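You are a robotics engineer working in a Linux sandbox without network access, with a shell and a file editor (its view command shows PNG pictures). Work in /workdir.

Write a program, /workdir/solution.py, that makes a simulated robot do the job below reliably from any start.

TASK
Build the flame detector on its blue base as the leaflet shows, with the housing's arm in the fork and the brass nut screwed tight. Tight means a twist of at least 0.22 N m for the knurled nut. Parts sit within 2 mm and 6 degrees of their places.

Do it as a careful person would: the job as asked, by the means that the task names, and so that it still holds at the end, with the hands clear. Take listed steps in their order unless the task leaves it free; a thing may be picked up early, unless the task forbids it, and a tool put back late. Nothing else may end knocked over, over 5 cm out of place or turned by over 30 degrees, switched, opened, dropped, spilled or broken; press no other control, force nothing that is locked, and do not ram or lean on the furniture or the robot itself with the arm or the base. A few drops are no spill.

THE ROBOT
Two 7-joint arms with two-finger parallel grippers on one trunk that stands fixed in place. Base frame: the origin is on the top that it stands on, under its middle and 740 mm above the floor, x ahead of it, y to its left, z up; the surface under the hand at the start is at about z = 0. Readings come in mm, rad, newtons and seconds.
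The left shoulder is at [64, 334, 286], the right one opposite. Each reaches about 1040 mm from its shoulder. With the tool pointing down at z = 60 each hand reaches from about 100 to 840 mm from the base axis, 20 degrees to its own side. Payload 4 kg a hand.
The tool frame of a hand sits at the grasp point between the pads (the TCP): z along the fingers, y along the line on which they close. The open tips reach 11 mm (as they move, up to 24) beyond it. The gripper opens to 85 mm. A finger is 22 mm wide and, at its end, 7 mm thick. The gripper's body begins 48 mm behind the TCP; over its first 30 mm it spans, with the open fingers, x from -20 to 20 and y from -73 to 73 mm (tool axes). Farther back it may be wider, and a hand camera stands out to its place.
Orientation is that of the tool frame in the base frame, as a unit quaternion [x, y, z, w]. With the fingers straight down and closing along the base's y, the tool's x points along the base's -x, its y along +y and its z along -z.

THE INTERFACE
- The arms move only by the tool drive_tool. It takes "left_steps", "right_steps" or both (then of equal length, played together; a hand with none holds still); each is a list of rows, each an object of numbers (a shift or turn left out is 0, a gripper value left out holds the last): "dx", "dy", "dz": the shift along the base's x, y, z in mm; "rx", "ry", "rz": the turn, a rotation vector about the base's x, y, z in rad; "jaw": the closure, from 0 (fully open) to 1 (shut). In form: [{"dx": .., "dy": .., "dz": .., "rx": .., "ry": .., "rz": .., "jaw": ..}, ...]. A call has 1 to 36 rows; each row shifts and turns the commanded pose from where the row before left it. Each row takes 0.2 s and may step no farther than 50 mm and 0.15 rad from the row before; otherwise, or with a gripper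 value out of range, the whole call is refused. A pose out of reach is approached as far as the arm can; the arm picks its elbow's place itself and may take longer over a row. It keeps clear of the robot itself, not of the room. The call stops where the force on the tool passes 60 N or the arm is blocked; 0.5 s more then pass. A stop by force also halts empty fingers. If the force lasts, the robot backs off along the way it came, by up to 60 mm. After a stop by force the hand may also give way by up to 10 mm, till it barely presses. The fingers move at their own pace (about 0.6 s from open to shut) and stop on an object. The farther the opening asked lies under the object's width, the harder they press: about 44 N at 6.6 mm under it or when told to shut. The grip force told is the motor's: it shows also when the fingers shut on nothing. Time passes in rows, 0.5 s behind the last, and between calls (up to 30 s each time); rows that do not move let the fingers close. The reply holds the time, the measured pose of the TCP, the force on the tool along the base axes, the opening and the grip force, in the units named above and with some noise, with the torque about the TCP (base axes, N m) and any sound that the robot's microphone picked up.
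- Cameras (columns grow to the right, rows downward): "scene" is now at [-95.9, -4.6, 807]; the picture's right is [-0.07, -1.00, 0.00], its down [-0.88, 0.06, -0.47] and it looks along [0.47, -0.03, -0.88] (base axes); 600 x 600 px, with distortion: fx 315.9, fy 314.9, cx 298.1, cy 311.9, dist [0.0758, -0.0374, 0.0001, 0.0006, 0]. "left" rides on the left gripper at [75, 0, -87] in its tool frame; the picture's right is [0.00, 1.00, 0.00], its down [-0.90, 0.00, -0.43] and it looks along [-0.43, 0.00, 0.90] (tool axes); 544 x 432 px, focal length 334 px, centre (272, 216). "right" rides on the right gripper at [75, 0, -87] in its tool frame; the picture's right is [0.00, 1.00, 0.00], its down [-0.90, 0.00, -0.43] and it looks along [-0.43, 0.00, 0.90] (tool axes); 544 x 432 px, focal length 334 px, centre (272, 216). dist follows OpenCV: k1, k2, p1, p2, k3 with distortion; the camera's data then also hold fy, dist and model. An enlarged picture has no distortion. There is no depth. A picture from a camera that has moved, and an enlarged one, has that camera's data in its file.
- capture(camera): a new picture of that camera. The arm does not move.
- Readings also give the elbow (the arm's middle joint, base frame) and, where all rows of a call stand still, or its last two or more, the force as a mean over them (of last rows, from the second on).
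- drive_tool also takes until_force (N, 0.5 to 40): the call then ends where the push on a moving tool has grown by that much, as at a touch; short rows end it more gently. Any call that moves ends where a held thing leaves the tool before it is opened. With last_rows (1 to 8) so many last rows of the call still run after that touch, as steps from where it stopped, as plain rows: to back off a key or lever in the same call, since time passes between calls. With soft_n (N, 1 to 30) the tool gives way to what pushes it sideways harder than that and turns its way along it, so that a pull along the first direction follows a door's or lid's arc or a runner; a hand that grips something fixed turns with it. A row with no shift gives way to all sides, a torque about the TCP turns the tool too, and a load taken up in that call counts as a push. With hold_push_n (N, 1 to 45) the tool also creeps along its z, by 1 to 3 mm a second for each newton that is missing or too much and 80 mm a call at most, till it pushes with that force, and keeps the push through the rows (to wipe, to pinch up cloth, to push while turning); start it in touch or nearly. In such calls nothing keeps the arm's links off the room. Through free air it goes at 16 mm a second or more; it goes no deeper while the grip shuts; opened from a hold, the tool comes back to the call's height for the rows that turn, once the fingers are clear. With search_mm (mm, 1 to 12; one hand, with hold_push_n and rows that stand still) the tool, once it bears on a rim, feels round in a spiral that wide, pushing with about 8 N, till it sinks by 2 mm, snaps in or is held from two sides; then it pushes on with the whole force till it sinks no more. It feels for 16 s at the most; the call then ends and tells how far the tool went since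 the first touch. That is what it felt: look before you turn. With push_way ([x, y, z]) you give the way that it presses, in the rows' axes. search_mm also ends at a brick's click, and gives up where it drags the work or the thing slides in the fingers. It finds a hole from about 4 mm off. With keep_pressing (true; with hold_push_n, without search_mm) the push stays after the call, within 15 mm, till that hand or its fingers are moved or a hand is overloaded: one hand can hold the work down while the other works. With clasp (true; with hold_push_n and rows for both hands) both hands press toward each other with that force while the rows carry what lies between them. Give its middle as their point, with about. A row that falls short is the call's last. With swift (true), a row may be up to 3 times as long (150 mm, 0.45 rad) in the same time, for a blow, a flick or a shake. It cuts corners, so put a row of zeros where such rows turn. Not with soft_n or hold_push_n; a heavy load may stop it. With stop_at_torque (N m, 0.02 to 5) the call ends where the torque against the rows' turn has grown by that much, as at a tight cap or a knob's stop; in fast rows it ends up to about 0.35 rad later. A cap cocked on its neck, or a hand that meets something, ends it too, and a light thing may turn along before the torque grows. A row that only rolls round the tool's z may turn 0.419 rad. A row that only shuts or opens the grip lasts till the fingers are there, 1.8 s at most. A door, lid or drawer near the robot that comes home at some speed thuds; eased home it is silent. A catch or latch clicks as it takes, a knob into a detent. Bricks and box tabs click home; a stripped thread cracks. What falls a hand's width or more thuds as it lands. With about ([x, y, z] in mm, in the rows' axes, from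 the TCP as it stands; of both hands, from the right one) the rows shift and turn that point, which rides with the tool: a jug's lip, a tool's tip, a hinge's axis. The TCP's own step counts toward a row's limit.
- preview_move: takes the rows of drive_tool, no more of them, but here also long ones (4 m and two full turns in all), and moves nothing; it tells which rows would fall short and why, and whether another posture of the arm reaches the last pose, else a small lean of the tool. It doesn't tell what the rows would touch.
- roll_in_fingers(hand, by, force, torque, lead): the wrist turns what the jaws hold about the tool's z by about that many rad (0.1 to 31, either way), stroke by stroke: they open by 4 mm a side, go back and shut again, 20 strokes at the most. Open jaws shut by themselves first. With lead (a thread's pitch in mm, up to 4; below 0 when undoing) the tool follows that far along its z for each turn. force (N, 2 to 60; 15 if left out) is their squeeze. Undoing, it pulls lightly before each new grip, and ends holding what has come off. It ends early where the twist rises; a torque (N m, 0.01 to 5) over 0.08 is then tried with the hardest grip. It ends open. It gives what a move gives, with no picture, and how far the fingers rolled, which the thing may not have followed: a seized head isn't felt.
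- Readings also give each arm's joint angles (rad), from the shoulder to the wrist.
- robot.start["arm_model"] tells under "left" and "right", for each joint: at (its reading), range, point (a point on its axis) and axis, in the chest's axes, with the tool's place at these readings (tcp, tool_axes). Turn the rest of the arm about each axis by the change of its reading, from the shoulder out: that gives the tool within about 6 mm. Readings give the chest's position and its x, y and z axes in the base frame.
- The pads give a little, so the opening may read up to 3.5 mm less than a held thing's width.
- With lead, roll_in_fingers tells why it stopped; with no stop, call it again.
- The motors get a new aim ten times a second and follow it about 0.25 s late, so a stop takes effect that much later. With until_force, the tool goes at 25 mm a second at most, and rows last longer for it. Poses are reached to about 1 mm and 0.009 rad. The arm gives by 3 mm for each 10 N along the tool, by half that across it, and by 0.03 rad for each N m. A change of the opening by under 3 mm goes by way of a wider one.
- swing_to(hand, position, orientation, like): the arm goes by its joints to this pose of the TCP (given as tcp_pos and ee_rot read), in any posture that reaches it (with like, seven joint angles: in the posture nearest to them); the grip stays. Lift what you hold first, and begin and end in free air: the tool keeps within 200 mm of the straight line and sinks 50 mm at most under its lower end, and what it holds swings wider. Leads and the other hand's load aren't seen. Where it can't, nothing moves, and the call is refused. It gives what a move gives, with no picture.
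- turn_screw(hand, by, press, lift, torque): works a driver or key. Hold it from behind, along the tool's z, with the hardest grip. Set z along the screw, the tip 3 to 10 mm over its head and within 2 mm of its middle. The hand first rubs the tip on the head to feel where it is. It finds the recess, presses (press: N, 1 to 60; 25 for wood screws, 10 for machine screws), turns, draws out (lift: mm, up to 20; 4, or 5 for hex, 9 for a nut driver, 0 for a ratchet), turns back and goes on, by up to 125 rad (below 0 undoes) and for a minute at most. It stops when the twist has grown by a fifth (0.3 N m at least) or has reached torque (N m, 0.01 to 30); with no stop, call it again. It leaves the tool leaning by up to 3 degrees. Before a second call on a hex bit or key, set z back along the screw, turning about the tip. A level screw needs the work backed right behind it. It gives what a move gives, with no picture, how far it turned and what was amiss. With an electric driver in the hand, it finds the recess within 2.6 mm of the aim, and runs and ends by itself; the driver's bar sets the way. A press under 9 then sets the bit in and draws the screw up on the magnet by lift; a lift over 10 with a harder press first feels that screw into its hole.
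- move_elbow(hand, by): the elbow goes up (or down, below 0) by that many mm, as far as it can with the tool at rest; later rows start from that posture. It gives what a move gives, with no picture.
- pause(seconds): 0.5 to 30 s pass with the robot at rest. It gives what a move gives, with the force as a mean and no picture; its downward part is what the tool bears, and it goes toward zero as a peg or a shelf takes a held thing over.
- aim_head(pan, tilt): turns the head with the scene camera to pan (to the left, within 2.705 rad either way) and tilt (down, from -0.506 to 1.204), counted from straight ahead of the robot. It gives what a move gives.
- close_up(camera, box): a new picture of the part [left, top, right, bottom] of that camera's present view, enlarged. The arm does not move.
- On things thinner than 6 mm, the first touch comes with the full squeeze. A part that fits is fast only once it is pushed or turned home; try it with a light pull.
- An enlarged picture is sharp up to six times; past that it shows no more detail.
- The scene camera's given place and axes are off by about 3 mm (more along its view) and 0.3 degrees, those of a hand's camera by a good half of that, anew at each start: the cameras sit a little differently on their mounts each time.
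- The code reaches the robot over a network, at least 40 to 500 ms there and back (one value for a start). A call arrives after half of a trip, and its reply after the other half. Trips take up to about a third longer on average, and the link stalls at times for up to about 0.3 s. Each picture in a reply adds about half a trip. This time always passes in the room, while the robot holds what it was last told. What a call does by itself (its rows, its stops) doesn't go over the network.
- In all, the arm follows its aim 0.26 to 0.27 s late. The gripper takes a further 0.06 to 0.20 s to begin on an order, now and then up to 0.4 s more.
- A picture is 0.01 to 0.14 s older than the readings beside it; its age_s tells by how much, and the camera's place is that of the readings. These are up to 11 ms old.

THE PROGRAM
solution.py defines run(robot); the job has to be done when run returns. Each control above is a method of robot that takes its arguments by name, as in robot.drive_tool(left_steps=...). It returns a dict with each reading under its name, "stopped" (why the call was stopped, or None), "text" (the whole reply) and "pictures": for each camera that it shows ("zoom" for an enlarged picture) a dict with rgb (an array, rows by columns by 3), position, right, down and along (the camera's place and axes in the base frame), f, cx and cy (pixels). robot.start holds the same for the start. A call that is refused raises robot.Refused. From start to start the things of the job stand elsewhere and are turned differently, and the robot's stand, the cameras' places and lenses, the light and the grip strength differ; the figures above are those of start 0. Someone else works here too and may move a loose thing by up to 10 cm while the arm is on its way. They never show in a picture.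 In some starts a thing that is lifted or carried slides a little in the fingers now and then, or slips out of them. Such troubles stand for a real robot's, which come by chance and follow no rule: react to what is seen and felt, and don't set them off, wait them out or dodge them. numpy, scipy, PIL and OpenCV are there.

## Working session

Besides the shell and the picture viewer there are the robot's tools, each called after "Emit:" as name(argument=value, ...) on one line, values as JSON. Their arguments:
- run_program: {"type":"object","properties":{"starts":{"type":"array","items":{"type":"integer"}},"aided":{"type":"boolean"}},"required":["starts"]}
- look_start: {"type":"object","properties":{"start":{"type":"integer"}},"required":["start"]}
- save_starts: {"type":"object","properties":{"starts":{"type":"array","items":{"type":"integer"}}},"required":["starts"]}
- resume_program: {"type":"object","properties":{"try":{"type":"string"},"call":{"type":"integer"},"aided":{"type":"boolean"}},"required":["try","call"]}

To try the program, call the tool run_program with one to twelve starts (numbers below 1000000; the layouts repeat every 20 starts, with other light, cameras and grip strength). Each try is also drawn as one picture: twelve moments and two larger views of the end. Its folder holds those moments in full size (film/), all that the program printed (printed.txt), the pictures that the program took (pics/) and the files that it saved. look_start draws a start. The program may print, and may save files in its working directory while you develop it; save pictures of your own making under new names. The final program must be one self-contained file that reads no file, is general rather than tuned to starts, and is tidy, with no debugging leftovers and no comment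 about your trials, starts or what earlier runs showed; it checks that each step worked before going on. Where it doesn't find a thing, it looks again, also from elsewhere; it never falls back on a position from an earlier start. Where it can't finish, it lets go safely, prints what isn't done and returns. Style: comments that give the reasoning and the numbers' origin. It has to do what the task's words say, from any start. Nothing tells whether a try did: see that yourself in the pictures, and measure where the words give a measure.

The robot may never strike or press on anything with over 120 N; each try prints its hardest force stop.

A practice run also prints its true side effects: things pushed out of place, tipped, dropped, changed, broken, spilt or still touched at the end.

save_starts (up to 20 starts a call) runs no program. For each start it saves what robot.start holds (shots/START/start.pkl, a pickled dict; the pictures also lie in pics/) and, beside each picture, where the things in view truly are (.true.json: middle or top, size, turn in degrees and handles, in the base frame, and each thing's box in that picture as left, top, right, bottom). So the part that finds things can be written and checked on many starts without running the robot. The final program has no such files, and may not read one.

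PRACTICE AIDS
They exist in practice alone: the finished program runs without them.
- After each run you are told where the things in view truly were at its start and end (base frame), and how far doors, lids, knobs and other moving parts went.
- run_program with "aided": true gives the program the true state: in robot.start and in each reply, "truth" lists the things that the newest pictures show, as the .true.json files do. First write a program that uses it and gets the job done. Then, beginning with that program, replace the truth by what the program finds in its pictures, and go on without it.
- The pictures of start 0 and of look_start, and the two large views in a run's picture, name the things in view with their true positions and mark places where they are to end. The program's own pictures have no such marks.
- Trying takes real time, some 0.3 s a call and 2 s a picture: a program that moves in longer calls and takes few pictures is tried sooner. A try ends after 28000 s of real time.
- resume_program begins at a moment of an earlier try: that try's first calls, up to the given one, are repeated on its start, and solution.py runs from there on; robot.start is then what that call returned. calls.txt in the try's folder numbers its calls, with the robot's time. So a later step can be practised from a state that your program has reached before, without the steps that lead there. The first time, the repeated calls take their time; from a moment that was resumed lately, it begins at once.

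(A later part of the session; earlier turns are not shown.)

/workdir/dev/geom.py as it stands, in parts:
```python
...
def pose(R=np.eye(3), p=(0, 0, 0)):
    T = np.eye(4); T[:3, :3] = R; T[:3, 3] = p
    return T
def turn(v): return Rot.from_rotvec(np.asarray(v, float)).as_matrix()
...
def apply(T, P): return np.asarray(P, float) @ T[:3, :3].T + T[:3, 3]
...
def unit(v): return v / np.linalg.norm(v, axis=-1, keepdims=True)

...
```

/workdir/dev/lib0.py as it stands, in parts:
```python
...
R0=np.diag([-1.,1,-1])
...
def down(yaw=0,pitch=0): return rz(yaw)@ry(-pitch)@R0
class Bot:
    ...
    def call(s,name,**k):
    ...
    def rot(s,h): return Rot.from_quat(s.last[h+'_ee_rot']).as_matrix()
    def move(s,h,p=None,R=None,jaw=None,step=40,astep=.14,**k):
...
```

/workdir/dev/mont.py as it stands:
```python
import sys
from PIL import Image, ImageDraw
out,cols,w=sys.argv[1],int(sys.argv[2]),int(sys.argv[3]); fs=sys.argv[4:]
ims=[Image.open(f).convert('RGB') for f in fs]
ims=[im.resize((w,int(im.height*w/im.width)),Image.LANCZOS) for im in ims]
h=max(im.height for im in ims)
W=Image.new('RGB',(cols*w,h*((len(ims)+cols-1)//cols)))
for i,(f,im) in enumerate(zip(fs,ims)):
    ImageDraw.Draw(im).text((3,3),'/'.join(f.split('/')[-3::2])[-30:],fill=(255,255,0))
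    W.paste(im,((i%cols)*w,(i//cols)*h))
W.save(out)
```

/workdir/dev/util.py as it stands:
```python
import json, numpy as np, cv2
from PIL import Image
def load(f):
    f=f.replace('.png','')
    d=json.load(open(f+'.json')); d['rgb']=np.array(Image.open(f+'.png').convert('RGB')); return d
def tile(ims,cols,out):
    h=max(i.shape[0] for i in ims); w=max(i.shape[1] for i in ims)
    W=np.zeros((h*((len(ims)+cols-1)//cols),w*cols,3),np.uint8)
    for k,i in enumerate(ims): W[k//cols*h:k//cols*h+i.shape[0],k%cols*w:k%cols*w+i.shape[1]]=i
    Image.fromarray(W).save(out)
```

View /workdir/m.png

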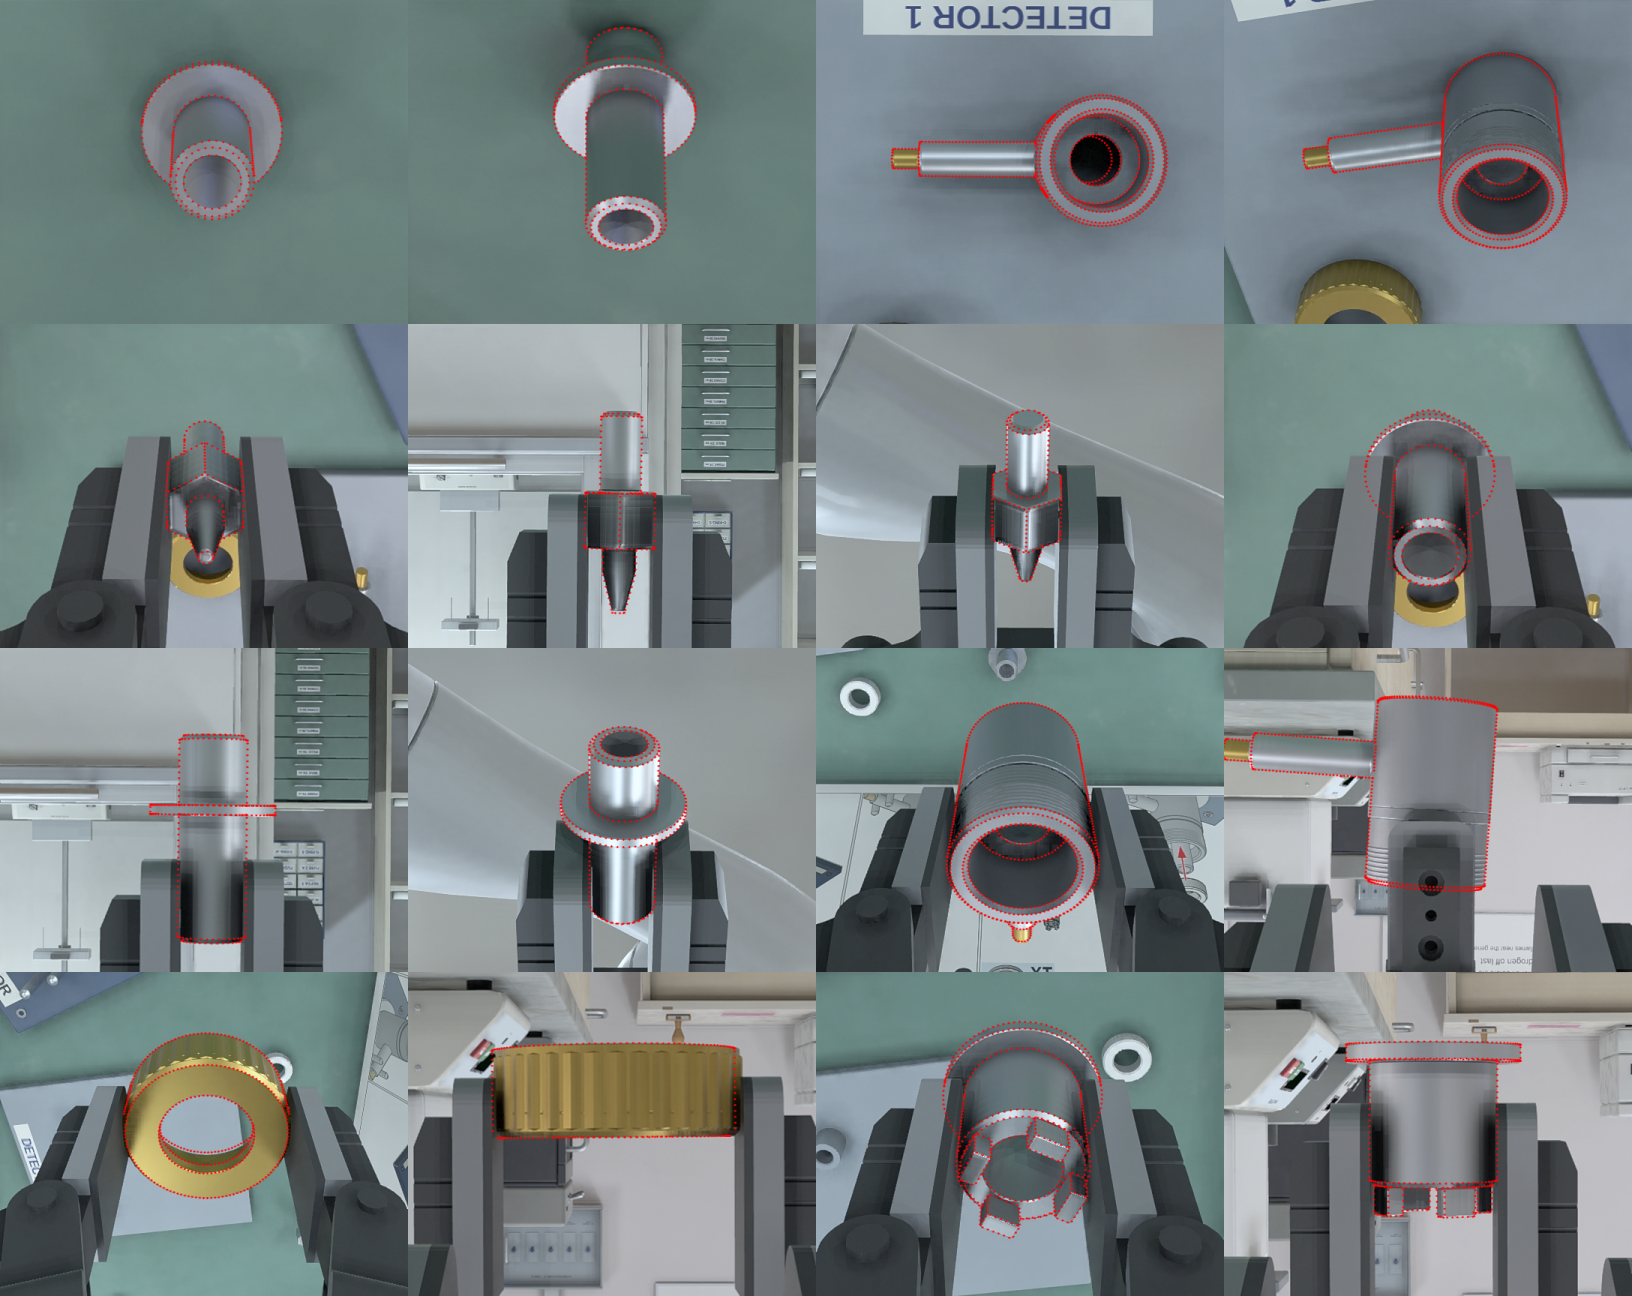

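```bash
cd /workdir; cat > dev/kin0.py <<'EOF'
from geom import *
class Kin:
    def __init__(s,start,h):
        m=start['arm_model'][h]; C=pose(np.array(start['chest axes']).T,start['chest position'])
        s.at=np.array(m['at']); s.lim=np.array(m['range']); s.pt=apply(C,m['point']); s.ax=unit(np.array(m['axis'])@C[:3,:3].T)
        s.tool=C@pose(np.array(m['tool_axes']).T,m['tcp'])
    def fk(s,q):
        T=np.eye(4); P=[];A=[]
        for p,a,d in zip(s.pt,s.ax,q-s.at):
            P.append(apply(T,p)); A.append(T[:3,:3]@a); R=turn(a*d); T=T@pose(R,p-R@p)
        return T@s.tool,np.array(P),np.array(A)
    def ik(s,G,q,free=(0,1,3,4,5,6)):
        q=np.array(q,float); free=list(free)
        for _ in range(60):
            T,P,A=s.fk(q); e=np.r_[G[:3,3]-T[:3,3],300*Rot.from_matrix(G[:3,:3]@T[:3,:3].T).as_rotvec()]
            if np.abs(e).max()<.1: break
            J=np.r_[np.cross(A,T[:3,3]-P).T,300*A.T][:,free]
            d=np.linalg.solve(J.T@J+100*np.eye(len(free)),J.T@e); q[free]+=d*min(1,.5/np.abs(d).max())
        q=(q+np.pi)%(2*np.pi)-np.pi
        return q,np.abs(e).max()
EOF
python3 - <<'EOF'
import sys; sys.path.insert(0,'/workdir/dev')
from kin0 import *; import pickle
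np.set_printoptions(precision=3,suppress=True,linewidth=200)
for s in range(20):
    st=pickle.load(open(f'/workdir/shots/{s}/start.pkl','rb'))
    print(s,st['left_joint angles'],st['right_joint angles'])
for h in ('left','right'):
    k=Kin(st,h); T,P,A=k.fk(np.zeros(7)); print(h,T,P,A,sep='\n')
EOF
cat > solution.py <<'EOF'
import sys; sys.path.insert(0,'/workdir/dev')
from lib0 import *
from kin0 import Kin, pose
def run(robot):
    b=Bot(robot)
    def sh(h,t): print(b.n,t,b.last['t'],b.last[h+'_tcp_pos'],np.round(Rot.from_matrix(b.rot(h)@R0.T).as_rotvec(),3),b.last[h+'_joint angles'],b.last[h+'_elbow'])
    b.move('right',[330,-330,300]); b.move('left',[330,330,300])
    for h,sg in (('right',1),('left',-1)):
        k=Kin(robot.start,h); G=pose(down(np.pi),[300,-300*sg,260])
        q,e=k.ik(G,[0,.3,0,1.8,0,1.1,0]); print(q.round(2),e); sh(h,'before')
        try: b.call('swing_to',hand=h,position=G[:3,3].tolist(),orientation=Rot.from_matrix(G[:3,:3]).as_quat().tolist(),like=q.tolist())
        except robot.Refused as e: print('REF',e)
        sh(h,'swung')
        for p,y,pi in (([244,19,160],np.pi,0),([244,19,160],2*sg,0),([244,19,160],1.2*sg,0),([244,19,160],3*sg,0),([244,19,160],4.7*sg,0),([244,19,160],6.2*sg,0),([244,19,160],4*sg,0),([100,-60*sg,140],3*sg,0),([300,-100*sg,160],3*sg,.7),([300,-100*sg,160],3*sg,-.7),([300,-300*sg,260],np.pi,0)):
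            b.move(h,p,down(y,pi)); sh(h,'%.1f %.1f'%(y,pi))
    h='right'
    for rows in ([dict(dx=-280,dy=300,dz=-200)],[dict(rz=3.)],[dict(rz=-3.)],[dict(dz=-300)],[dict(dx=260,dy=200,dz=-100)],[dict(dy=600)]):
        r=robot.preview_move(right_steps=rows); print(rows,{k:v for k,v in r.items()})
    for p in ([560,-65,100],[244,19,30]):
        try: b.call('swing_to',hand=h,position=p,orientation=[1,0,0,0]); sh(h,'swung')
        except robot.Refused as e: print('REF',e)
        break
    b.move(h,[300,-300,260])
    for d in [.3]*5+[-.3]*5+[1,1,-1,-1,0,0,3,-3]:
        b.call('drive_tool',right_steps=[dict(dx=d)]); print(d,b.last['t'],b.last['right_tcp_pos'],b.last['right_ee_rot'])
    b.call('pause',seconds=2); print(b.last['right_tcp_pos'])
EOF
sed -i 's/for p in (\[560,-65,100\],\[244,19,30\]):/for p in ():/' solution.py
```

```text
0 [0.712, 0.539, 1.332, 1.667, -0.536, 1.367, -2.44] [0.777, 0.37, -0.033, 1.471, 0.012, 1.3, 2.332]
1 [0.185, 0.204, 0.721, 1.698, -0.14, 1.292, -2.578] [0.909, 0.525, 0.005, 1.419, -0.002, 1.196, 2.238]
2 [-0.888, 0.674, -1.611, 1.627, 0.674, 1.552, 2.393] [0.058, 0.37, -0.642, 1.415, 0.222, 1.428, 2.443]
3 [-0.405, 0.372, -0.796, 1.515, 0.269, 1.368, 2.731] [-0.101, 0.347, -0.761, 1.52, 0.241, 1.37, 2.464]
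4 [-0.059, 0.351, -0.677, 1.623, 0.229, 1.248, 2.482] [-0.586, 0.391, -1.222, 1.751, 0.384, 1.274, 2.416]
5 [-0.604, 0.518, -1.164, 1.578, 0.483, 1.367, 2.527] [0.005, 0.382, -0.695, 1.487, 0.248, 1.36, 2.426]
6 [-0.208, 0.229, -0.696, 1.604, 0.148, 1.363, 2.634] [0.079, 0.321, -0.56, 1.389, 0.169, 1.478, 2.512]
7 [0.188, 0.607, 0.812, 1.368, -0.438, 1.349, -2.515] [0.445, 0.447, -0.236, 1.4, 0.105, 1.307, 2.456]
8 [0.222, 0.349, -0.417, 1.393, 0.14, 1.429, 2.505] [-0.215, 0.302, -0.806, 1.585, 0.222, 1.349, 2.524]
9 [-0.175, 0.286, -0.679, 1.742, 0.192, 1.18, 2.583] [-0.197, 0.354, -0.826, 1.641, 0.271, 1.267, 2.461]
10 [2.018, -0.49, 1.267, 1.723, 0.466, 1.578, 2.356] [0.81, 0.353, 0.012, 1.375, -0.005, 1.414, 2.344]
11 [-0.716, 0.597, -1.307, 1.674, 0.592, 1.337, 2.447] [0.014, 0.41, -0.667, 1.6, 0.265, 1.223, 2.412]
12 [0.494, 0.51, 1.011, 1.421, -0.429, 1.445, -2.63] [0.307, 0.412, -0.391, 1.384, 0.155, 1.374, 2.443]
13 [-0.003, 0.29, -0.586, 1.478, 0.161, 1.422, 2.553] [-0.581, 0.579, -1.279, 1.489, 0.555, 1.482, 2.442]
14 [0.227, 0.417, -0.466, 1.478, 0.19, 1.29, 2.429] [-0.756, 0.597, -1.457, 1.524, 0.593, 1.546, 2.447]
15 [-0.099, 0.274, -0.656, 1.543, 0.169, 1.382, 2.569] [-0.339, 0.267, -0.901, 1.553, 0.209, 1.422, 2.566]
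16 [-0.311, 0.436, 0.466, 1.407, -0.195, 1.344, -2.36] [0.782, 0.354, -0.01, 1.47, 0.003, 1.318, 2.349]
17 [-0.503, 0.606, -1.248, 1.457, 0.572, 1.484, 2.403] [-0.133, 0.375, -0.763, 1.676, 0.276, 1.201, 2.447]
18 [-0.953, 0.515, -1.403, 1.724, 0.52, 1.354, 2.592] [0.51, 0.475, -0.182, 1.382, 0.086, 1.292, 2.447]
19 [-0.265, 0.075, 0.361, 1.632, -0.026, 1.44, -2.512] [0.967, 0.469, 0.105, 1.093, -0.047, 1.581, 2.267]
left
[[  -1.      -0.       0.      60.043]
 [   0.      -1.      -0.     328.785]
 [   0.      -0.       1.    1330.513]
 [   0.       0.       0.       1.   ]]
[[  60.     330.     157.5  ]
 [  60.015  335.385  285.8  ]
 [  59.985  341.805  496.182]
 [  59.992  335.367  706.636]
 [  60.059  328.961  915.064]
 [  60.049  328.826 1021.013]
 [  60.045  328.704 1188.413]]
[[ 0.  0. -1.]
 [ 0.  1.  0.]
 [ 0.  0.  1.]
 [ 0.  1. -0.]
 [ 0.  0.  1.]
 [ 0.  1. -0.]
 [ 0. -0.  1.]]
right
[[  -1.       0.       0.      60.018]
 [  -0.      -1.       0.    -328.538]
 [   0.       0.       1.    1330.476]
 [   0.       0.       0.       1.   ]]
[[  60.    -330.     157.5  ]
 [  59.951 -335.382  285.8  ]
 [  59.994 -341.74   496.22 ]
 [  59.974 -335.436  706.605]
 [  59.984 -329.056  915.032]
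 [  59.959 -328.791 1020.976]
 [  59.944 -328.599 1188.476]]
[[ 0.  0.  1.]
 [-0.  1.  0.]
 [-0. -0. -1.]
 [-0.  1. -0.]
 [ 0.  0. -1.]
 [-0.  1. -0.]
 [-0. -0. -1.]]
```

Emit:
run_program(starts=[0])

```text
start 0: the program ran to its end; ended at 103 s after 52 calls; force stops 0; side effects: none; picture: runs/005_start0/film.png
truly, at the start (base frame, mm): detector base middle [244.0, 19.0, 33.0], turned -64.0 degrees; flame jet middle [430.0, -246.0, 18.0], turned 5.0 degrees; collector housing middle [278.0, 205.0, 33.0], turned -90.0 degrees; insulator ring middle [271.0, -351.0, 4.0], turned -82.0 degrees; collector tube middle [372.0, -9.0, 18.0], turned -6.0 degrees; insulator ring middle [421.0, -157.0, 4.0], turned -43.0 degrees; castle chimney middle [495.0, 269.0, 15.0], turned -117.0 degrees; knurled nut middle [350.0, 165.0, 16.0], turned -90.0 degrees; green wipes box middle [580.0, 385.0, 40.0], turned -82.0 degrees; flame detector leaflet middle [558.0, -65.0, 133.0], turned -90.0 degrees; detector small parts board middle [295.0, -178.0, 11.0], turned -82.0 degrees; detector metal parts board middle [310.0, 200.0, 4.0], turned -90.0 degrees
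truly, at the end (base frame, mm): detector base middle [244.0, 19.0, 33.0], turned -64.0 degrees; flame jet middle [430.0, -246.0, 18.0], turned 5.0 degrees; collector housing middle [278.0, 205.0, 33.0], turned -90.0 degrees; insulator ring middle [271.0, -351.0, 4.0], turned -82.0 degrees; collector tube middle [372.0, -9.0, 18.0], turned -6.0 degrees; insulator ring middle [421.0, -157.0, 4.0], turned -43.0 degrees; castle chimney middle [495.0, 269.0, 15.0], turned -117.0 degrees; knurled nut middle [350.0, 165.0, 16.0], turned -90.0 degrees; detector metal parts board middle [310.0, 200.0, 4.0], turned -90.0 degrees; detector small parts board middle [295.0, -178.0, 11.0], turned -82.0 degrees; green wipes box middle [580.0, 385.0, 40.0], turned -82.0 degrees; purple glove carton middle [580.0, -385.0, 35.0], turned -96.0 degrees; flame detector leaflet middle [558.0, -65.0, 133.0], turned -90.0 degrees
.178, -0.499] [50.6, 449.3, 690.4]
[{'dx': -280, 'dy': 300, 'dz': -200}] {'stopped': None, 'text': "right hand would fall short: row 1 (row 1: the arm would meet the robot's body; short by 48.0 mm and 0.0 rad; no clear posture reaches the last pose from here)", 'right hand would fall short': "row 1 (row 1: the arm would meet the robot's body; short by 48.0 mm and 0.0 rad; no clear posture reaches the last pose from here)", 'pictures': {}}
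[{'rz': 3.0}] {'stopped': None, 'text': 'every row is in reach', 'every row is in reach': '', 'pictures': {}}
[{'rz': -3.0}] {'stopped': None, 'text': 'every row is in reach', 'every row is in reach': '', 'pictures': {}}
[{'dz': -300}] {'stopped': None, 'text': 'every row is in reach', 'every row is in reach': '', 'pictures': {}}
[{'dx': 260, 'dy': 200, 'dz': -100}] {'stopped': None, 'text': 'every row is in reach', 'every row is in reach': '', 'pictures': {}}
[{'dy': 600}] {'stopped': None, 'text': 'right hand would fall short: row 1 (row 1: the arm would meet the other arm; short by 105.0 mm and 0.0 rad; no clear posture reaches the last pose from here; it does with the tool turned by [0.524, 0.0, 0.0] rad about the base axes)', 'right hand would fall short': 'row 1 (row 1: the arm would meet the other arm; short by 105.0 mm and 0.0 rad; no clear posture reaches the last pose from here; it does with the tool turned by [0.524, 0.0, 0.0] rad about the base axes)', 'pictures': {}}
0.3 86.0 [300.4, -300.0, 260.0] [1.0, 0.001, 0.0, -0.001]
0.3 86.8 [300.5, -299.1, 260.9] [1.0, 0.001, 0.0, -0.001]
0.3 87.7 [300.5, -299.2, 260.9] [1.0, 0.001, 0.0, -0.001]
0.3 88.5 [301.5, -299.3, 260.7] [1.0, 0.001, 0.0, -0.001]
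0.3 89.3 [301.5, -299.3, 260.8] [1.0, 0.001, 0.0, -0.001]
-0.3 90.1 [301.5, -299.3, 260.8] [1.0, 0.001, 0.0, -0.001]
-0.3 91.0 [300.5, -299.2, 261.0] [1.0, 0.001, 0.0, -0.001]
-0.3 91.8 [300.5, -299.2, 261.0] [1.0, 0.001, 0.0, -0.001]
-0.3 92.6 [299.7, -299.2, 260.7] [1.0, 0.001, 0.0, -0.001]
-0.3 93.4 [299.7, -299.2, 260.7] [1.0, 0.001, 0.0, -0.001]
1 94.3 [300.4, -299.1, 260.8] [1.0, 0.001, 0.0, -0.001]
1 95.1 [301.6, -299.4, 260.6] [1.0, 0.001, 0.0, -0.001]
-1 95.9 [300.8, -299.2, 260.7] [1.0, 0.001, 0.0, -0.001]
-1 96.8 [299.5, -299.0, 260.7] [1.0, 0.001, 0.0, -0.001]
0 97.6 [299.5, -299.0, 260.7] [1.0, 0.001, 0.0, -0.001]
0 98.4 [299.5, -299.0, 260.7] [1.0, 0.001, 0.0, -0.001]
3 99.2 [303.1, -298.5, 260.5] [1.0, 0.001, 0.0, -0.001]
-3 100.0 [299.4, -299.2, 260.9] [1.0, 0.001, 0.001, -0.001]
[299.5, -299.1, 260.9]
```

```bash
cd /workdir; head -40 runs/005_start0/printed.txt | grep -v "^\[{" | cut -c1-230 | head -36
```

```text
[ 0.12 -0.1   0.    2.12 -0.    1.13 -0.12] 0.005150316774631847
2 before 4.6 [330.7, -330.5, 301.0] [0.    0.    0.002] [0.74, -0.112, 0.677, 1.963, 0.072, 1.267, 3.054] [34.3, -362.3, 702.4]
3 swung 14.5 [299.9, -300.5, 259.9] [ 3.000e-03 -0.000e+00 -3.138e+00] [0.188, -0.103, 0.065, 2.119, 0.007, 1.126, -0.124] [20.5, -345.3, 704.0]
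4 3.1 0.0 17.1 [244.2, 19.9, 159.1] [3.000e-03 0.000e+00 3.142e+00] [0.803, 0.419, -0.377, 1.892, 0.197, 0.867, -1.278] [183.0, -211.4, 672.1]
5 2.0 0.0 19.6 [244.6, 18.5, 161.4] [0.002 0.    1.994] [1.018, 0.384, -0.08, 1.899, 0.037, 0.86, -2.265] [149.2, -200.2, 675.6]
6 1.2 0.0 21.4 [243.7, 19.2, 159.8] [0.    0.004 1.195] [1.171, 0.384, 0.12, 1.904, -0.061, 0.859, -2.967] [129.9, -186.8, 675.5]
7 3.0 0.0 24.6 [243.8, 19.5, 159.8] [ 3.000e-03 -3.000e-03  3.006e+00] [0.853, 0.407, -0.305, 1.895, 0.155, 0.862, -1.374] [172.2, -207.4, 675.7]
8 4.7 0.0 27.8 [243.7, 18.8, 159.9] [ 0.002 -0.    -1.582] [0.546, 0.499, -0.756, 1.887, 0.428, 0.922, 0.054] [233.4, -233.7, 656.7]
9 6.2 0.0 30.7 [243.2, 19.2, 160.1] [-0.004 -0.002 -0.084] [0.346, 0.684, -1.155, 1.876, 0.717, 1.079, 1.265] [309.5, -247.0, 618.2]
10 4.0 0.0 34.5 [245.2, 19.2, 159.9] [-0.     0.003 -2.288] [0.667, 0.45, -0.565, 1.888, 0.305, 0.887, -0.529] [209.1, -223.3, 668.1]
11 3.0 0.0 36.9 [100.3, -60.5, 139.5] [-0.009  0.009  3.006] [1.087, 0.223, -0.393, 2.278, 0.147, 0.668, -1.724] [108.0, -255.1, 697.0]
12 3.0 0.7 39.1 [300.9, -100.3, 159.3] [ 1.033 -0.081  2.821] [0.082, 0.744, -0.552, 1.677, -0.101, 1.34, -0.703] [341.5, -313.8, 596.0]
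13 3.0 -0.7 42.3 [298.9, -99.6, 161.4] [-1.027  0.075  2.823] [1.452, 0.321, 0.059, 2.396, 1.121, 0.771, -2.51] [78.0, -197.6, 685.8]
14 3.1 0.0 45.2 [301.0, -301.2, 258.9] [-0.     0.009 -3.14 ] [1.468, -0.326, 1.065, 2.14, 0.302, 1.178, -0.541] [53.5, -458.2, 683.6]
[ 0.12 -0.1   0.    2.11  0.    1.13 -0.12] 0.005083556081217466
14 before 45.2 [330.1, 329.5, 301.1] [0. 0. 0.] [1.585, 0.405, 2.086, 1.974, -0.356, 1.386, -2.538] [75.4, 156.3, 668.1]
15 swung 53.0 [300.0, 299.9, 259.9] [-3.00e-03 -0.00e+00 -3.14e+00] [0.164, -0.099, 0.042, 2.115, 0.003, 1.129, -0.126] [21.6, 340.0, 703.8]
16 3.1 0.0 55.3 [243.5, 18.9, 159.9] [-6.00e-03  3.00e-03 -3.14e+00] [0.728, 0.353, -0.391, 1.993, 0.178, 0.829, -1.22] [171.7, 240.0, 681.8]
17 -2.0 0.0 57.8 [245.0, 19.5, 159.9] [ 0.007 -0.    -2.003] [0.951, 0.325, -0.108, 2.002, 0.056, 0.817, -2.231] [144.7, 225.8, 683.4]
18 -1.2 0.0 59.6 [243.1, 18.4, 160.9] [ 0.004 -0.002 -1.198] [1.101, 0.318, 0.08, 2.007, -0.03, 0.817, -2.948] [127.2, 215.7, 682.0]
19 -3.0 0.0 62.8 [244.8, 19.0, 158.7] [-0.     0.006 -3.006] [0.757, 0.353, -0.356, 1.993, 0.168, 0.827, -1.342] [167.1, 236.5, 680.4]
20 -4.7 0.0 66.1 [244.0, 19.0, 160.0] [-0.004 -0.004  1.586] [0.445, 0.44, -0.794, 1.988, 0.412, 0.876, 0.094] [220.4, 259.3, 668.5]
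21 -6.2 0.0 69.0 [243.7, 18.9, 160.2] [ 0.    -0.002  0.08 ] [0.225, 0.637, -1.208, 1.979, 0.707, 1.033, 1.293] [302.8, 286.3, 628.3]
22 -4.0 0.0 72.8 [243.2, 18.5, 159.5] [0.005 0.005 2.29 ] [0.583, 0.387, -0.585, 1.991, 0.276, 0.843, -0.468] [193.7, 250.1, 676.6]
23 -3.0 0.0 75.0 [100.3, 60.7, 140.8] [ 0.009  0.006 -3.002] [1.068, 0.222, -0.417, 2.278, 0.155, 0.67, -1.737] [111.1, 253.5, 696.2]
24 -3.0 0.7 77.2 [300.9, 99.2, 159.8] [-1.035 -0.081 -2.827] [0.058, 0.757, -0.6, 1.672, -0.073, 1.342, -0.733] [347.2, 318.6, 593.5]
25 -3.0 -0.7 80.5 [298.9, 99.8, 159.8] [ 1.032  0.069 -2.816] [1.428, 0.326, 0.024, 2.4, 1.138, 0.782, -2.541] [86.0, 197.9, 683.4]
26 3.1 0.0 83.5 [299.1, 300.6, 260.5] [0.009 0.009 3.132] [1.422, -0.307, 1.042, 2.136, 0.276, 1.178, -0.499] [50.6, 449.3, 690.4]
0.3 86.0 [300.4, -300.0, 260.0] [1.0, 0.001, 0.0, -0.001]
0.3 86.8 [300.5, -299.1, 260.9] [1.0, 0.001, 0.0, -0.001]
0.3 87.7 [300.5, -299.2, 260.9] [1.0, 0.001, 0.0, -0.001]
0.3 88.5 [301.5, -299.3, 260.7] [1.0, 0.001, 0.0, -0.001]
0.3 89.3 [301.5, -299.3, 260.8] [1.0, 0.001, 0.0, -0.001]
-0.3 90.1 [301.5, -299.3, 260.8] [1.0, 0.001, 0.0, -0.001]
```

```bash
cd /workdir; mkdir -p src; cat > src/p1_shapes.py <<'EOF'
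"""Builds the flame detector: jet, housing, ring, tube, ring, chimney and nut, in the leaflet's order.

Every part is found by matching the edges of a 3D model to the pictures: roughly in a survey by the
head camera, then exactly with a hand camera. The steel parts mirror the mat, so edges are used
rather than colour. Lengths are in mm, angles in rad, and poses are 4 x 4 matrices.
"""
import itertools
from functools import lru_cache

import cv2
import numpy as np
from scipy.spatial.transform import Rotation

UP = np.array([0., 0., 1.])


# ---------------------------------------------------------------- poses

def pose(R=np.eye(3), p=(0, 0, 0)):
    T = np.eye(4)
    T[:3, :3], T[:3, 3] = R, p
    return T


def shift(x=0., y=0., z=0.):
    return pose(p=(x, y, z))


def turn(vector):
    return cv2.Rodrigues(np.asarray(vector, float))[0]


def spin(angle):
    return pose(turn((0, 0, angle)))


def rotvec(R):
    return Rotation.from_matrix(R[:3, :3]).as_rotvec()


def inv(T):
    return pose(T[:3, :3].T, -T[:3, :3].T @ T[:3, 3])


def apply(T, points):
    return np.asarray(points, float) @ T[:3, :3].T + T[:3, 3]


def nudge(x):
    """The pose of a small shift x[:3] and turn x[3:]."""
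    return pose(turn(x[3:]), x[:3])


def unit(v):
    return v / np.maximum(np.linalg.norm(v, axis=-1, keepdims=True), 1e-12)


def angle(a, b):
    return float(np.arccos(np.clip(unit(a) @ unit(b), -1, 1)))


def swing(a, b):
    """The shortest turn that takes direction a to direction b."""
    axis = np.cross(a, b)
    if np.linalg.norm(axis) < 1e-9:
        axis = np.cross(a, (1, 0, 0) if abs(a[0]) < .9 else (0, 1, 0))
    return turn(unit(axis) * angle(a, b))


def tilt(T):
    return angle(T[:3, 2], UP)


def heading(v):
    return float(np.arctan2(v[1], v[0]))


def wrap(a):
    return (a + np.pi) % (2 * np.pi) - np.pi


def around(count):
    return np.arange(count) * 2 * np.pi / count


# ---------------------------------------------------------------- solids

def line(a, b, gap):
    """Points about gap apart on the line from a to b, and its direction at each."""
    a, b = np.asarray(a, float), np.asarray(b, float)
    n = max(1, round(np.linalg.norm(b - a) / gap))
    return a + np.outer((np.arange(n) + .5) / n, b - a), np.tile(unit(b - a), (n, 1))


class Round:
    """A turned solid: its profile runs anticlockwise through (radius, height); soft corners show no edge."""

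    def __init__(self, profile, at=np.eye(4), soft=()):
        self.profile, self.at, self.soft = np.array(profile, float), at, soft
        self.z0 = self.profile[:, 1].min()
        # A raster of the profile in 0.1 mm cells, shrunk by one so that grazing rays pass.
        cells = np.round((self.profile - (0, self.z0)) * 10).astype(np.int32) + (0, 1)
        solid = np.zeros(cells.max(0)[::-1] + 2, np.uint8)
        self.solid = cv2.erode(cv2.fillPoly(solid, [cells], 1), np.ones((3, 3), np.uint8)) > 0
        r, z1 = self.profile.max(0)
        self.box = np.array([(-r, -r, self.z0), (r, r, z1)])

    def holds(self, P):
        r = np.minimum(np.hypot(P[..., 0], P[..., 1]) * 10 + .5, self.solid.shape[1] - 1)
        z = np.clip((P[..., 2] - self.z0) * 10 + 1.5, 0, self.solid.shape[0] - 1)
        return self.solid[z.astype(int), r.astype(int)]

    def edges(self, eye, gap):
        for i, ((r, z), (r2, z2)) in enumerate(zip(self.profile, np.roll(self.profile, -1, 0))):
            if r > 0 and i not in self.soft:
                a = around(max(8, int(2 * np.pi * r / gap)))
                c, s = np.cos(a), np.sin(a)
                yield np.c_[r * c, r * s, z + 0 * a], np.c_[-s, c, 0 * a]
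            if z2 - z > 1.4:  # an outer wall, longer than a chamfer: its two outlines, where the sight grazes it
                k = (r + (r2 - r) / (z2 - z) * (eye[2] - z)) / max(np.hypot(*eye[:2]), 1e-6)
                for a in heading(eye) + np.arccos(k) * np.array([-1, 1]) if abs(k) < .98 else ():
                    c, s = np.cos(a), np.sin(a)
                    yield line((r * c, r * s, z), (r2 * c, r2 * s, z2), gap)

    def skin(self, gap):
        rims = [line((*a, 0), (*b, 0), gap)[0][:, :2] for a, b in zip(self.profile, np.roll(self.profile, -1, 0))]
        return np.array([(r * np.cos(a), r * np.sin(a), z) for r, z in np.vstack([self.profile, *rims])
                         for a in around(max(1, int(2 * np.pi * r / gap) + 1))])


class Prism:
    """A solid with a convex, anticlockwise outline between two heights."""

    def __init__(self, corners, z0, z1, at=np.eye(4)):
        self.corners, self.at = np.array(corners, float), at
        side = np.roll(self.corners, -1, 0) - self.corners
        self.normals = unit(np.c_[side[:, 1], -side[:, 0]])
        self.reach = (self.normals * self.corners).sum(1)
        self.box = np.array([(*self.corners.min(0), z0), (*self.corners.max(0), z1)])

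    def holds(self, P):
        inside = (P[..., 2] > self.box[0, 2] + .1) & (P[..., 2] < self.box[1, 2] - .1)
        return inside & (P[..., :2] @ self.normals.T < self.reach - .1).all(-1)

    def edges(self, eye, gap):
        z0, z1 = self.box[:, 2]
        for a, b in zip(self.corners, np.roll(self.corners, -1, 0)):
            yield line((*a, z0), (*b, z0), gap)
            yield line((*a, z1), (*b, z1), gap)
            if z1 - z0 > 1:
                yield line((*a, z0), (*a, z1), gap)

    def skin(self, gap):
        axes = [np.linspace(a, b, int((b - a) / gap) + 2) for a, b in self.box.T]
        P = np.stack(np.meshgrid(*axes), -1).reshape(-1, 3)
        return P[(P[:, None] == self.box).any((1, 2))]


def block(x0, x1, y0, y1, z0, z1, at=np.eye(4)):
    return Prism([(x0, y0), (x1, y0), (x1, y1), (x0, y1)], z0, z1, at)


def placed(solids, T):
    """Solids with their poses, when the thing that they make up stands at T."""
    return [(solid, T @ solid.at) for solid in solids]


def unhidden(P, eye, things):
    """Which of the points P can be seen from eye past the placed solids."""
    seen = np.ones(len(P), bool)
    for solid, T in things:
        start = apply(inv(T), P)
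        way = unit(apply(inv(T), eye) - start) + 1e-9
        # Only the stretch of each ray inside the solid's bounding box is probed, finest at its start.
        cuts = (solid.box[:, None] - start) / way
        near, far = np.maximum(cuts.min(0).max(1), .45), cuts.max(0).min(1)
        i = np.flatnonzero(seen & (far > near))
        steps = near[i, None] + (far - near)[i, None] * np.linspace(.03, .99, 28) ** 1.6
        seen[i] = ~solid.holds(start[i, None] + way[i, None] * steps[..., None]).any(1)
    return seen


def outline(things, eye, gap, screens=()):
    """Points on the edges of the placed solids that eye sees, and the edges' directions there."""
    P, D = [], []
    for solid, T in things:
        for p, d in solid.edges(apply(inv(T), eye), gap):
            P.append(apply(T, p))
            D.append(d @ T[:3, :3].T)
    P, D = np.vstack(P), np.vstack(D)
    seen = unhidden(P, eye, [*things, *screens])
    return P[seen], D[seen]
EOF
cat > src/p3_hand.py <<'EOF'


# ---------------------------------------------------------------- arms

DOWN = pose(np.diag([-1., 1., -1.]))  # fingers straight down, the camera on the robot's side


class Trouble(Exception):
    """A step did not work out; the message says what was seen or felt."""


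def tip_reach(opening):
    """How far the finger tips reach beyond the TCP, as felt by touching the table."""
    return float(np.interp(opening, (0, 12, 23, 34, 42, 60, 85), (23.9, 24.2, 24, 23.2, 22.2, 19, 10.8)))


def closure(opening):
    return float(np.clip(1 - opening / 85, 0, 1))


class Hand:
    """One arm with its gripper and camera."""

    def __init__(self, robot, name, state):
        self.robot, self.name, self.state = robot, name, state
        self.side = 1 if name == 'left' else -1
        model = robot.start['arm_model'][name]
        chest = pose(np.array(robot.start['chest axes']).T, robot.start['chest position'])
        self.zero, self.limits = np.array(model['at']), np.array(model['range'])
        self.points, self.axes = apply(chest, model['point']), unit(np.array(model['axis']) @ chest[:3, :3].T)
        self.tool = chest @ pose(np.array(model['tool_axes']).T, model['tcp'])
        self.aim = self.pose  # rows add to the commanded pose, which the arm follows to about 1 mm
        self.mount = inv(self.pose) @ camera_pose(robot.start['pictures'][name])
        self.fix = np.eye(4)  # the camera's true pose in its given frame

    def reading(self, what):
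        return self.state[f'{self.name}_{what}']

    @property
    def pose(self):
        return pose(Rotation.from_quat(self.reading('ee_rot')).as_matrix(), self.reading('tcp_pos'))

    @property
    def opening(self):
        return self.reading('opening')

    def call(self, control, **arguments):
        try:
            reply = getattr(self.robot, control)(**arguments)
        except self.robot.Refused as refusal:
            raise Trouble(f'{control} was refused: {refusal}') from None
        self.state.update(reply)
        if reply['stopped'] or control != 'drive_tool' or 'out of reach' in reply['text']:
            self.aim = self.pose
        return reply

    # -- kinematics

    def forward(self, q):
        T, points, axes = np.eye(4), [], []
        for p, a, by in zip(self.points, self.axes, q - self.zero):
            points.append(apply(T, p))
            axes.append(T[:3, :3] @ a)
            R = turn(a * by)
            T = T @ pose(R, p - R @ p)
        return T @ self.tool, np.array(points), np.array(axes)

    def posture(self, goal):
        """Joint angles for the goal with the elbow straight up, or None if that nears a joint's end."""
        wrist = apply(goal, (0, 0, -310)) - self.points[1]  # the wrist bends 310 mm behind the TCP
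        bearing = heading(wrist)
        q = np.array([-self.side * bearing, .3, 0, 1.8, 0, 1., -self.side * wrap(heading(goal[:3, 0]) - bearing)])
        free = [0, 1, 3, 4, 5, 6]
        for _ in range(30):
            T, points, axes = self.forward(q)
            error = np.r_[goal[:3, 3] - T[:3, 3], 300 * rotvec(goal @ inv(T))]
            if np.abs(error).max() < 1:
                q = wrap(q)
                margin = np.minimum(q - self.limits[:, 0], self.limits[:, 1] - q)
                return q if (margin > (.2, .2, .2, .03, .2, .1, .3)).all() else None
            J = np.r_[np.cross(axes, T[:3, 3] - points).T, 300 * axes.T][:, free]
            step = np.linalg.solve(J.T @ J + 100 * np.eye(6), J.T @ error)
            q[free] += step * min(1, .5 / np.abs(step).max())
        return None

    def roll_to(self, goal):
        """The tool's roll about its own z on the way to goal, round the side that the last joint allows."""
        start = self.aim
        leant = swing(start[:3, 2], goal[:3, 2]) @ start[:3, :3]
        roll = heading((leant.T @ goal[:3, :3])[:, 0])
        q0, q1 = np.array(self.reading('joint angles')), self.posture(goal)
        if q1 is None or abs(q1[6] - q0[6]) < 1.5:
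            return roll
        way = [self.forward(q0 + (q1 - q0) * s)[0] for s in np.linspace(0, 1, 13)]
        by_joints = sum(rotvec(inv(a) @ b)[2] for a, b in zip(way, way[1:]))
        return by_joints + wrap(roll - by_joints)

    # -- moving

    def path(self, goal, step=40., start=None, roll=None):
        """Poses on the straight way to goal, one for each row."""
        start, roll = (self.aim, self.roll_to(goal)) if start is None else (start, roll)
        lean = rotvec(swing(start[:3, 2], goal[:3, 2]))
        if roll is None:
            roll = heading(((turn(lean) @ start[:3, :3]).T @ goal[:3, :3])[:, 0])
        way = goal[:3, 3] - start[:3, 3]
        count = int(max(np.linalg.norm(way) / step, np.hypot(np.linalg.norm(lean), roll) / .14)) + 1
        return [pose(turn(lean * s) @ start[:3, :3] @ turn((0, 0, roll * s)), start[:3, 3] + way * s)
                for s in np.arange(1, count + 1) / count]

    def rows(self, path):
        return [dict(zip(('dx', 'dy', 'dz', 'rx', 'ry', 'rz'), np.r_[b[:3, 3] - a[:3, 3], rotvec(b @ inv(a))].tolist()))
                for a, b in zip([self.aim, *path], path)]

    def follow(self, path, opening=None, **options):
        """Drives along the path; tells why it was stopped, if it was."""
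        for first in range(0, len(path), 36):
            rows = self.rows(path[first:first + 36])
            if opening is not None:
                rows[0]['jaw'] = closure(opening)
            self.aim = path[first:first + 36][-1]
            reply = self.call('drive_tool', **{f'{self.name}_steps': rows}, **options)
            if reply['stopped']:
                return reply['stopped']
        return None

    def move(self, goal, step=40., **options):
        return self.follow(self.path(goal, step), **options)

    def swing_to(self, goal):
        q = self.posture(goal)
        if q is None:
            raise Trouble('a pose is out of reach')
        self.call('swing_to', hand=self.name, position=goal[:3, 3].tolist(), like=q.tolist(),
                  orientation=Rotation.from_matrix(goal[:3, :3]).as_quat().tolist())


def camera_pose(picture):
    u, _, vt = np.linalg.svd(np.array([picture['right'], picture['down'], picture['along']], float).T)
    return pose(u @ vt, picture['position'])
EOF
cat src/p1_shapes.py src/p3_hand.py - > solution.py <<'EOF'
import pickle
def run(robot):
    state=dict(robot.start); H=[Hand(robot,n,state) for n in ('left','right')]
    for h in H:
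        h.move(shift(-40,0,380-h.pose[2,3])@h.pose)
    for h in sorted(H,key=lambda h:-h.side*h.pose[1,3]):
        g=shift(300,480*h.side,360)@spin(np.pi)@DOWN
        try: h.swing_to(g)
        except Trouble as e: print(e)
        print(h.name,state['t'],h.pose[:3,3],h.reading('joint angles'))
    r=robot.aim_head(pan=0,tilt=1.15); r=robot.capture(camera='scene'); p=r['pictures']['scene']; out=dict(wide=p,truth=r.get('truth'),tiles=[])
    T=camera_pose(p)
    for x in (90,290,490):
        for y in (-375,-125,125,375):
            q=apply(inv(T),[(x+a,y+b,0) for a in (-105,105) for b in (-130,130)])
            uv=cv2.projectPoints(q,np.zeros(3),np.zeros(3),np.array([[p['f'],0,p['cx']],[0,p['fy'],p['cy']],[0,0,1]]),np.array(p['dist']))[0][:,0]
            r=robot.close_up(camera='scene',box=np.r_[uv.min(0),uv.max(0)].tolist()); out['tiles'].append(r['pictures']['zoom']); out.setdefault('tt',[]).append(r.get('truth'))
    print([round(t['f']) for t in out['tiles']])
    pickle.dump(out,open('over.pkl','wb'))
EOF
```

```text
(no output)
```

Emit:
run_program(starts=[2,5], aided=true)

```text
start 2: the program ran to its end; ended at 21 s after 18 calls; force stops 0; side effects: none; picture: runs/006_start2/film.png
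truly, at the start (base frame, mm): detector base middle [268.0, 24.0, 33.0], turned 90.0 degrees; collector housing middle [228.0, 255.0, 33.0], turned -90.0 degrees; insulator ring middle [387.0, 79.0, 4.0], turned 174.0 degrees; collector tube middle [203.0, -289.0, 18.0], turned 42.0 degrees; insulator ring middle [349.0, -88.0, 10.0], turned -178.0 degrees; castle chimney middle [290.0, 164.0, 19.0], turned -116.0 degrees; knurled nut middle [143.0, 98.0, 8.0], turned -54.0 degrees; green wipes box middle [530.0, 435.0, 40.0], turned -82.0 degrees; flame detector leaflet middle [522.0, 101.0, 133.0], turned -90.0 degrees; detector metal parts board middle [260.0, 250.0, 4.0], turned -90.0 degrees; purple glove carton middle [530.0, -335.0, 35.0], turned -96.0 degrees; detector small parts board middle [260.0, -150.0, 11.0], turned -90.0 degrees
truly, at the end (base frame, mm): detector base middle [268.0, 24.0, 33.0], turned 90.0 degrees; flame jet middle [184.0, -99.0, 26.0], turned 177.0 degrees; collector housing middle [228.0, 255.0, 33.0], turned -90.0 degrees; insulator ring middle [387.0, 79.0, 4.0], turned 174.0 degrees; collector tube middle [203.0, -289.0, 18.0], turned 42.0 degrees; insulator ring middle [349.0, -88.0, 10.0], turned -178.0 degrees; castle chimney middle [290.0, 164.0, 19.0], turned -116.0 degrees; knurled nut middle [143.0, 98.0, 8.0], turned -54.0 degrees; green wipes box middle [530.0, 435.0, 40.0], turned -82.0 degrees; purple glove carton middle [530.0, -335.0, 35.0], turned -96.0 degrees; detector metal parts board middle [260.0, 250.0, 4.0], turned -90.0 degrees; centrifuge stop key middle [401.0, 854.0, 166.0], slid to -0.0 (shut 0.0, open 2.0)
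truly, parts that move: centrifuge stop key slides from 0 (shut) to 2 (open) mm: -0 at the start, -0 to -0 on the way, -0 at the end
left 8.8 [299.7 480.  359.5] [-0.576, -0.072, -0.009, 1.758, -0.003, 1.452, 0.567]
right 15.2 [ 300.  -480.3  360.3] [-0.518, -0.07, 0.038, 1.756, 0.005, 1.456, 0.557]
[1600, 1762, 1762, 1600, 1804, 1960, 1960, 1804, 1991, 2147, 2150, 1991]

start 5: the program ran to its end; ended at 22 s after 18 calls; force stops 0; side effects: none; picture: runs/006_start5/film.png
truly, at the start (base frame, mm): detector base middle [364.0, 2.0, 33.0], turned -104.0 degrees; collector housing middle [278.0, 204.0, 33.0], turned -90.0 degrees; insulator ring middle [335.0, -211.0, 12.0], turned 98.0 degrees; collector tube middle [410.0, -202.0, 18.0], turned -99.0 degrees; insulator ring middle [238.0, 82.0, 4.0], turned -138.0 degrees; castle chimney middle [449.0, 255.0, 15.0], turned -179.0 degrees; knurled nut middle [162.0, 46.0, 8.0], turned 144.0 degrees; flame detector leaflet middle [574.0, -12.0, 133.0], turned -87.0 degrees; green wipes box middle [580.0, 385.0, 40.0], turned -82.0 degrees; detector metal parts board middle [310.0, 200.0, 4.0], turned -90.0 degrees; detector small parts board middle [297.0, -218.0, 11.0], turned -83.0 degrees; purple glove carton middle [580.0, -385.0, 35.0], turned -96.0 degrees
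truly, at the end (base frame, mm): detector base middle [364.0, 2.0, 33.0], turned -104.0 degrees; flame jet middle [277.0, -271.0, 26.0], turned 37.0 degrees; collector housing middle [278.0, 204.0, 33.0], turned -90.0 degrees; insulator ring middle [335.0, -211.0, 12.0], turned 98.0 degrees; collector tube middle [410.0, -202.0, 18.0], turned -99.0 degrees; insulator ring middle [238.0, 82.0, 4.0], turned -138.0 degrees; castle chimney middle [449.0, 255.0, 15.0], turned -179.0 degrees; knurled nut middle [162.0, 46.0, 8.0], turned 144.0 degrees; centrifuge stop key middle [452.0, 804.0, 166.0], slid to -0.0 (shut 0.0, open 2.0); green wipes box middle [580.0, 385.0, 40.0], turned -82.0 degrees; purple glove carton middle [580.0, -385.0, 35.0], turned -96.0 degrees; centrifuge start key middle [452.0, 844.0, 166.0], slid to -0.0 (shut 0.0, open 2.0); detector small parts board middle [297.0, -218.0, 11.0], turned -83.0 degrees
truly, parts that move: centrifuge stop key slides from 0 (shut) to 2 (open) mm: -0 at the start, -0 to -0 on the way, -0 at the end; centrifuge start key slides from 0 (shut) to 2 (open) mm: -0 at the start, -0 to -0 on the way, -0 at the end
left 9.6 [299.9 479.8 359.9] [-0.578, -0.07, -0.017, 1.756, 0.003, 1.456, 0.564]
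right 15.9 [ 299.9 -480.1  360.2] [-0.571, -0.07, -0.009, 1.754, 0.0, 1.457, 0.562]
[1597, 1760, 1760, 1598, 1802, 1957, 1957, 1802, 1990, 2149, 2149, 1988]
```

```bash
cd /workdir; ls runs
```

```text
002_start0
003_start0
004_start0
005_start0
006_start2
006_start5
```

```bash
cd /workdir
cat > dev/ortho.py <<'EOF'
import sys; sys.path.insert(0,'/workdir/dev')
exec(open('/workdir/src/p1_shapes.py').read()); exec(open('/workdir/src/p3_hand.py').read())
import pickle
from util import *
def ortho(tiles,s=2.,x1=660,y1=520,x0=-20):
    out=np.zeros((int((x1-x0)*s),int(2*y1*s),3),np.uint8)
    for t in tiles:
        T=inv(camera_pose(t)); K=np.array([[t['f'],0,t['cx']-.5],[0,t['f'],t['cy']-.5],[0,0,1]])
        M=K@T[:3][:,[0,1,3]]@np.array([[0,-1/s,x1-.5/s],[-1/s,0,y1-.5/s],[0,0,1]])
        cv2.warpPerspective(t['rgb'],M,out.shape[1::-1],out,cv2.INTER_LINEAR|cv2.WARP_INVERSE_MAP,cv2.BORDER_TRANSPARENT)
    return out
if __name__=='__main__':
    o=pickle.load(open(sys.argv[1],'rb')); Image.fromarray(cv2.resize(ortho(o['tiles']),None,fx=.75,fy=.75,interpolation=cv2.INTER_AREA)).save('m.png')
EOF
python3 dev/ortho.py runs/006_start2/over.pkl
```

```text
(no output)
```

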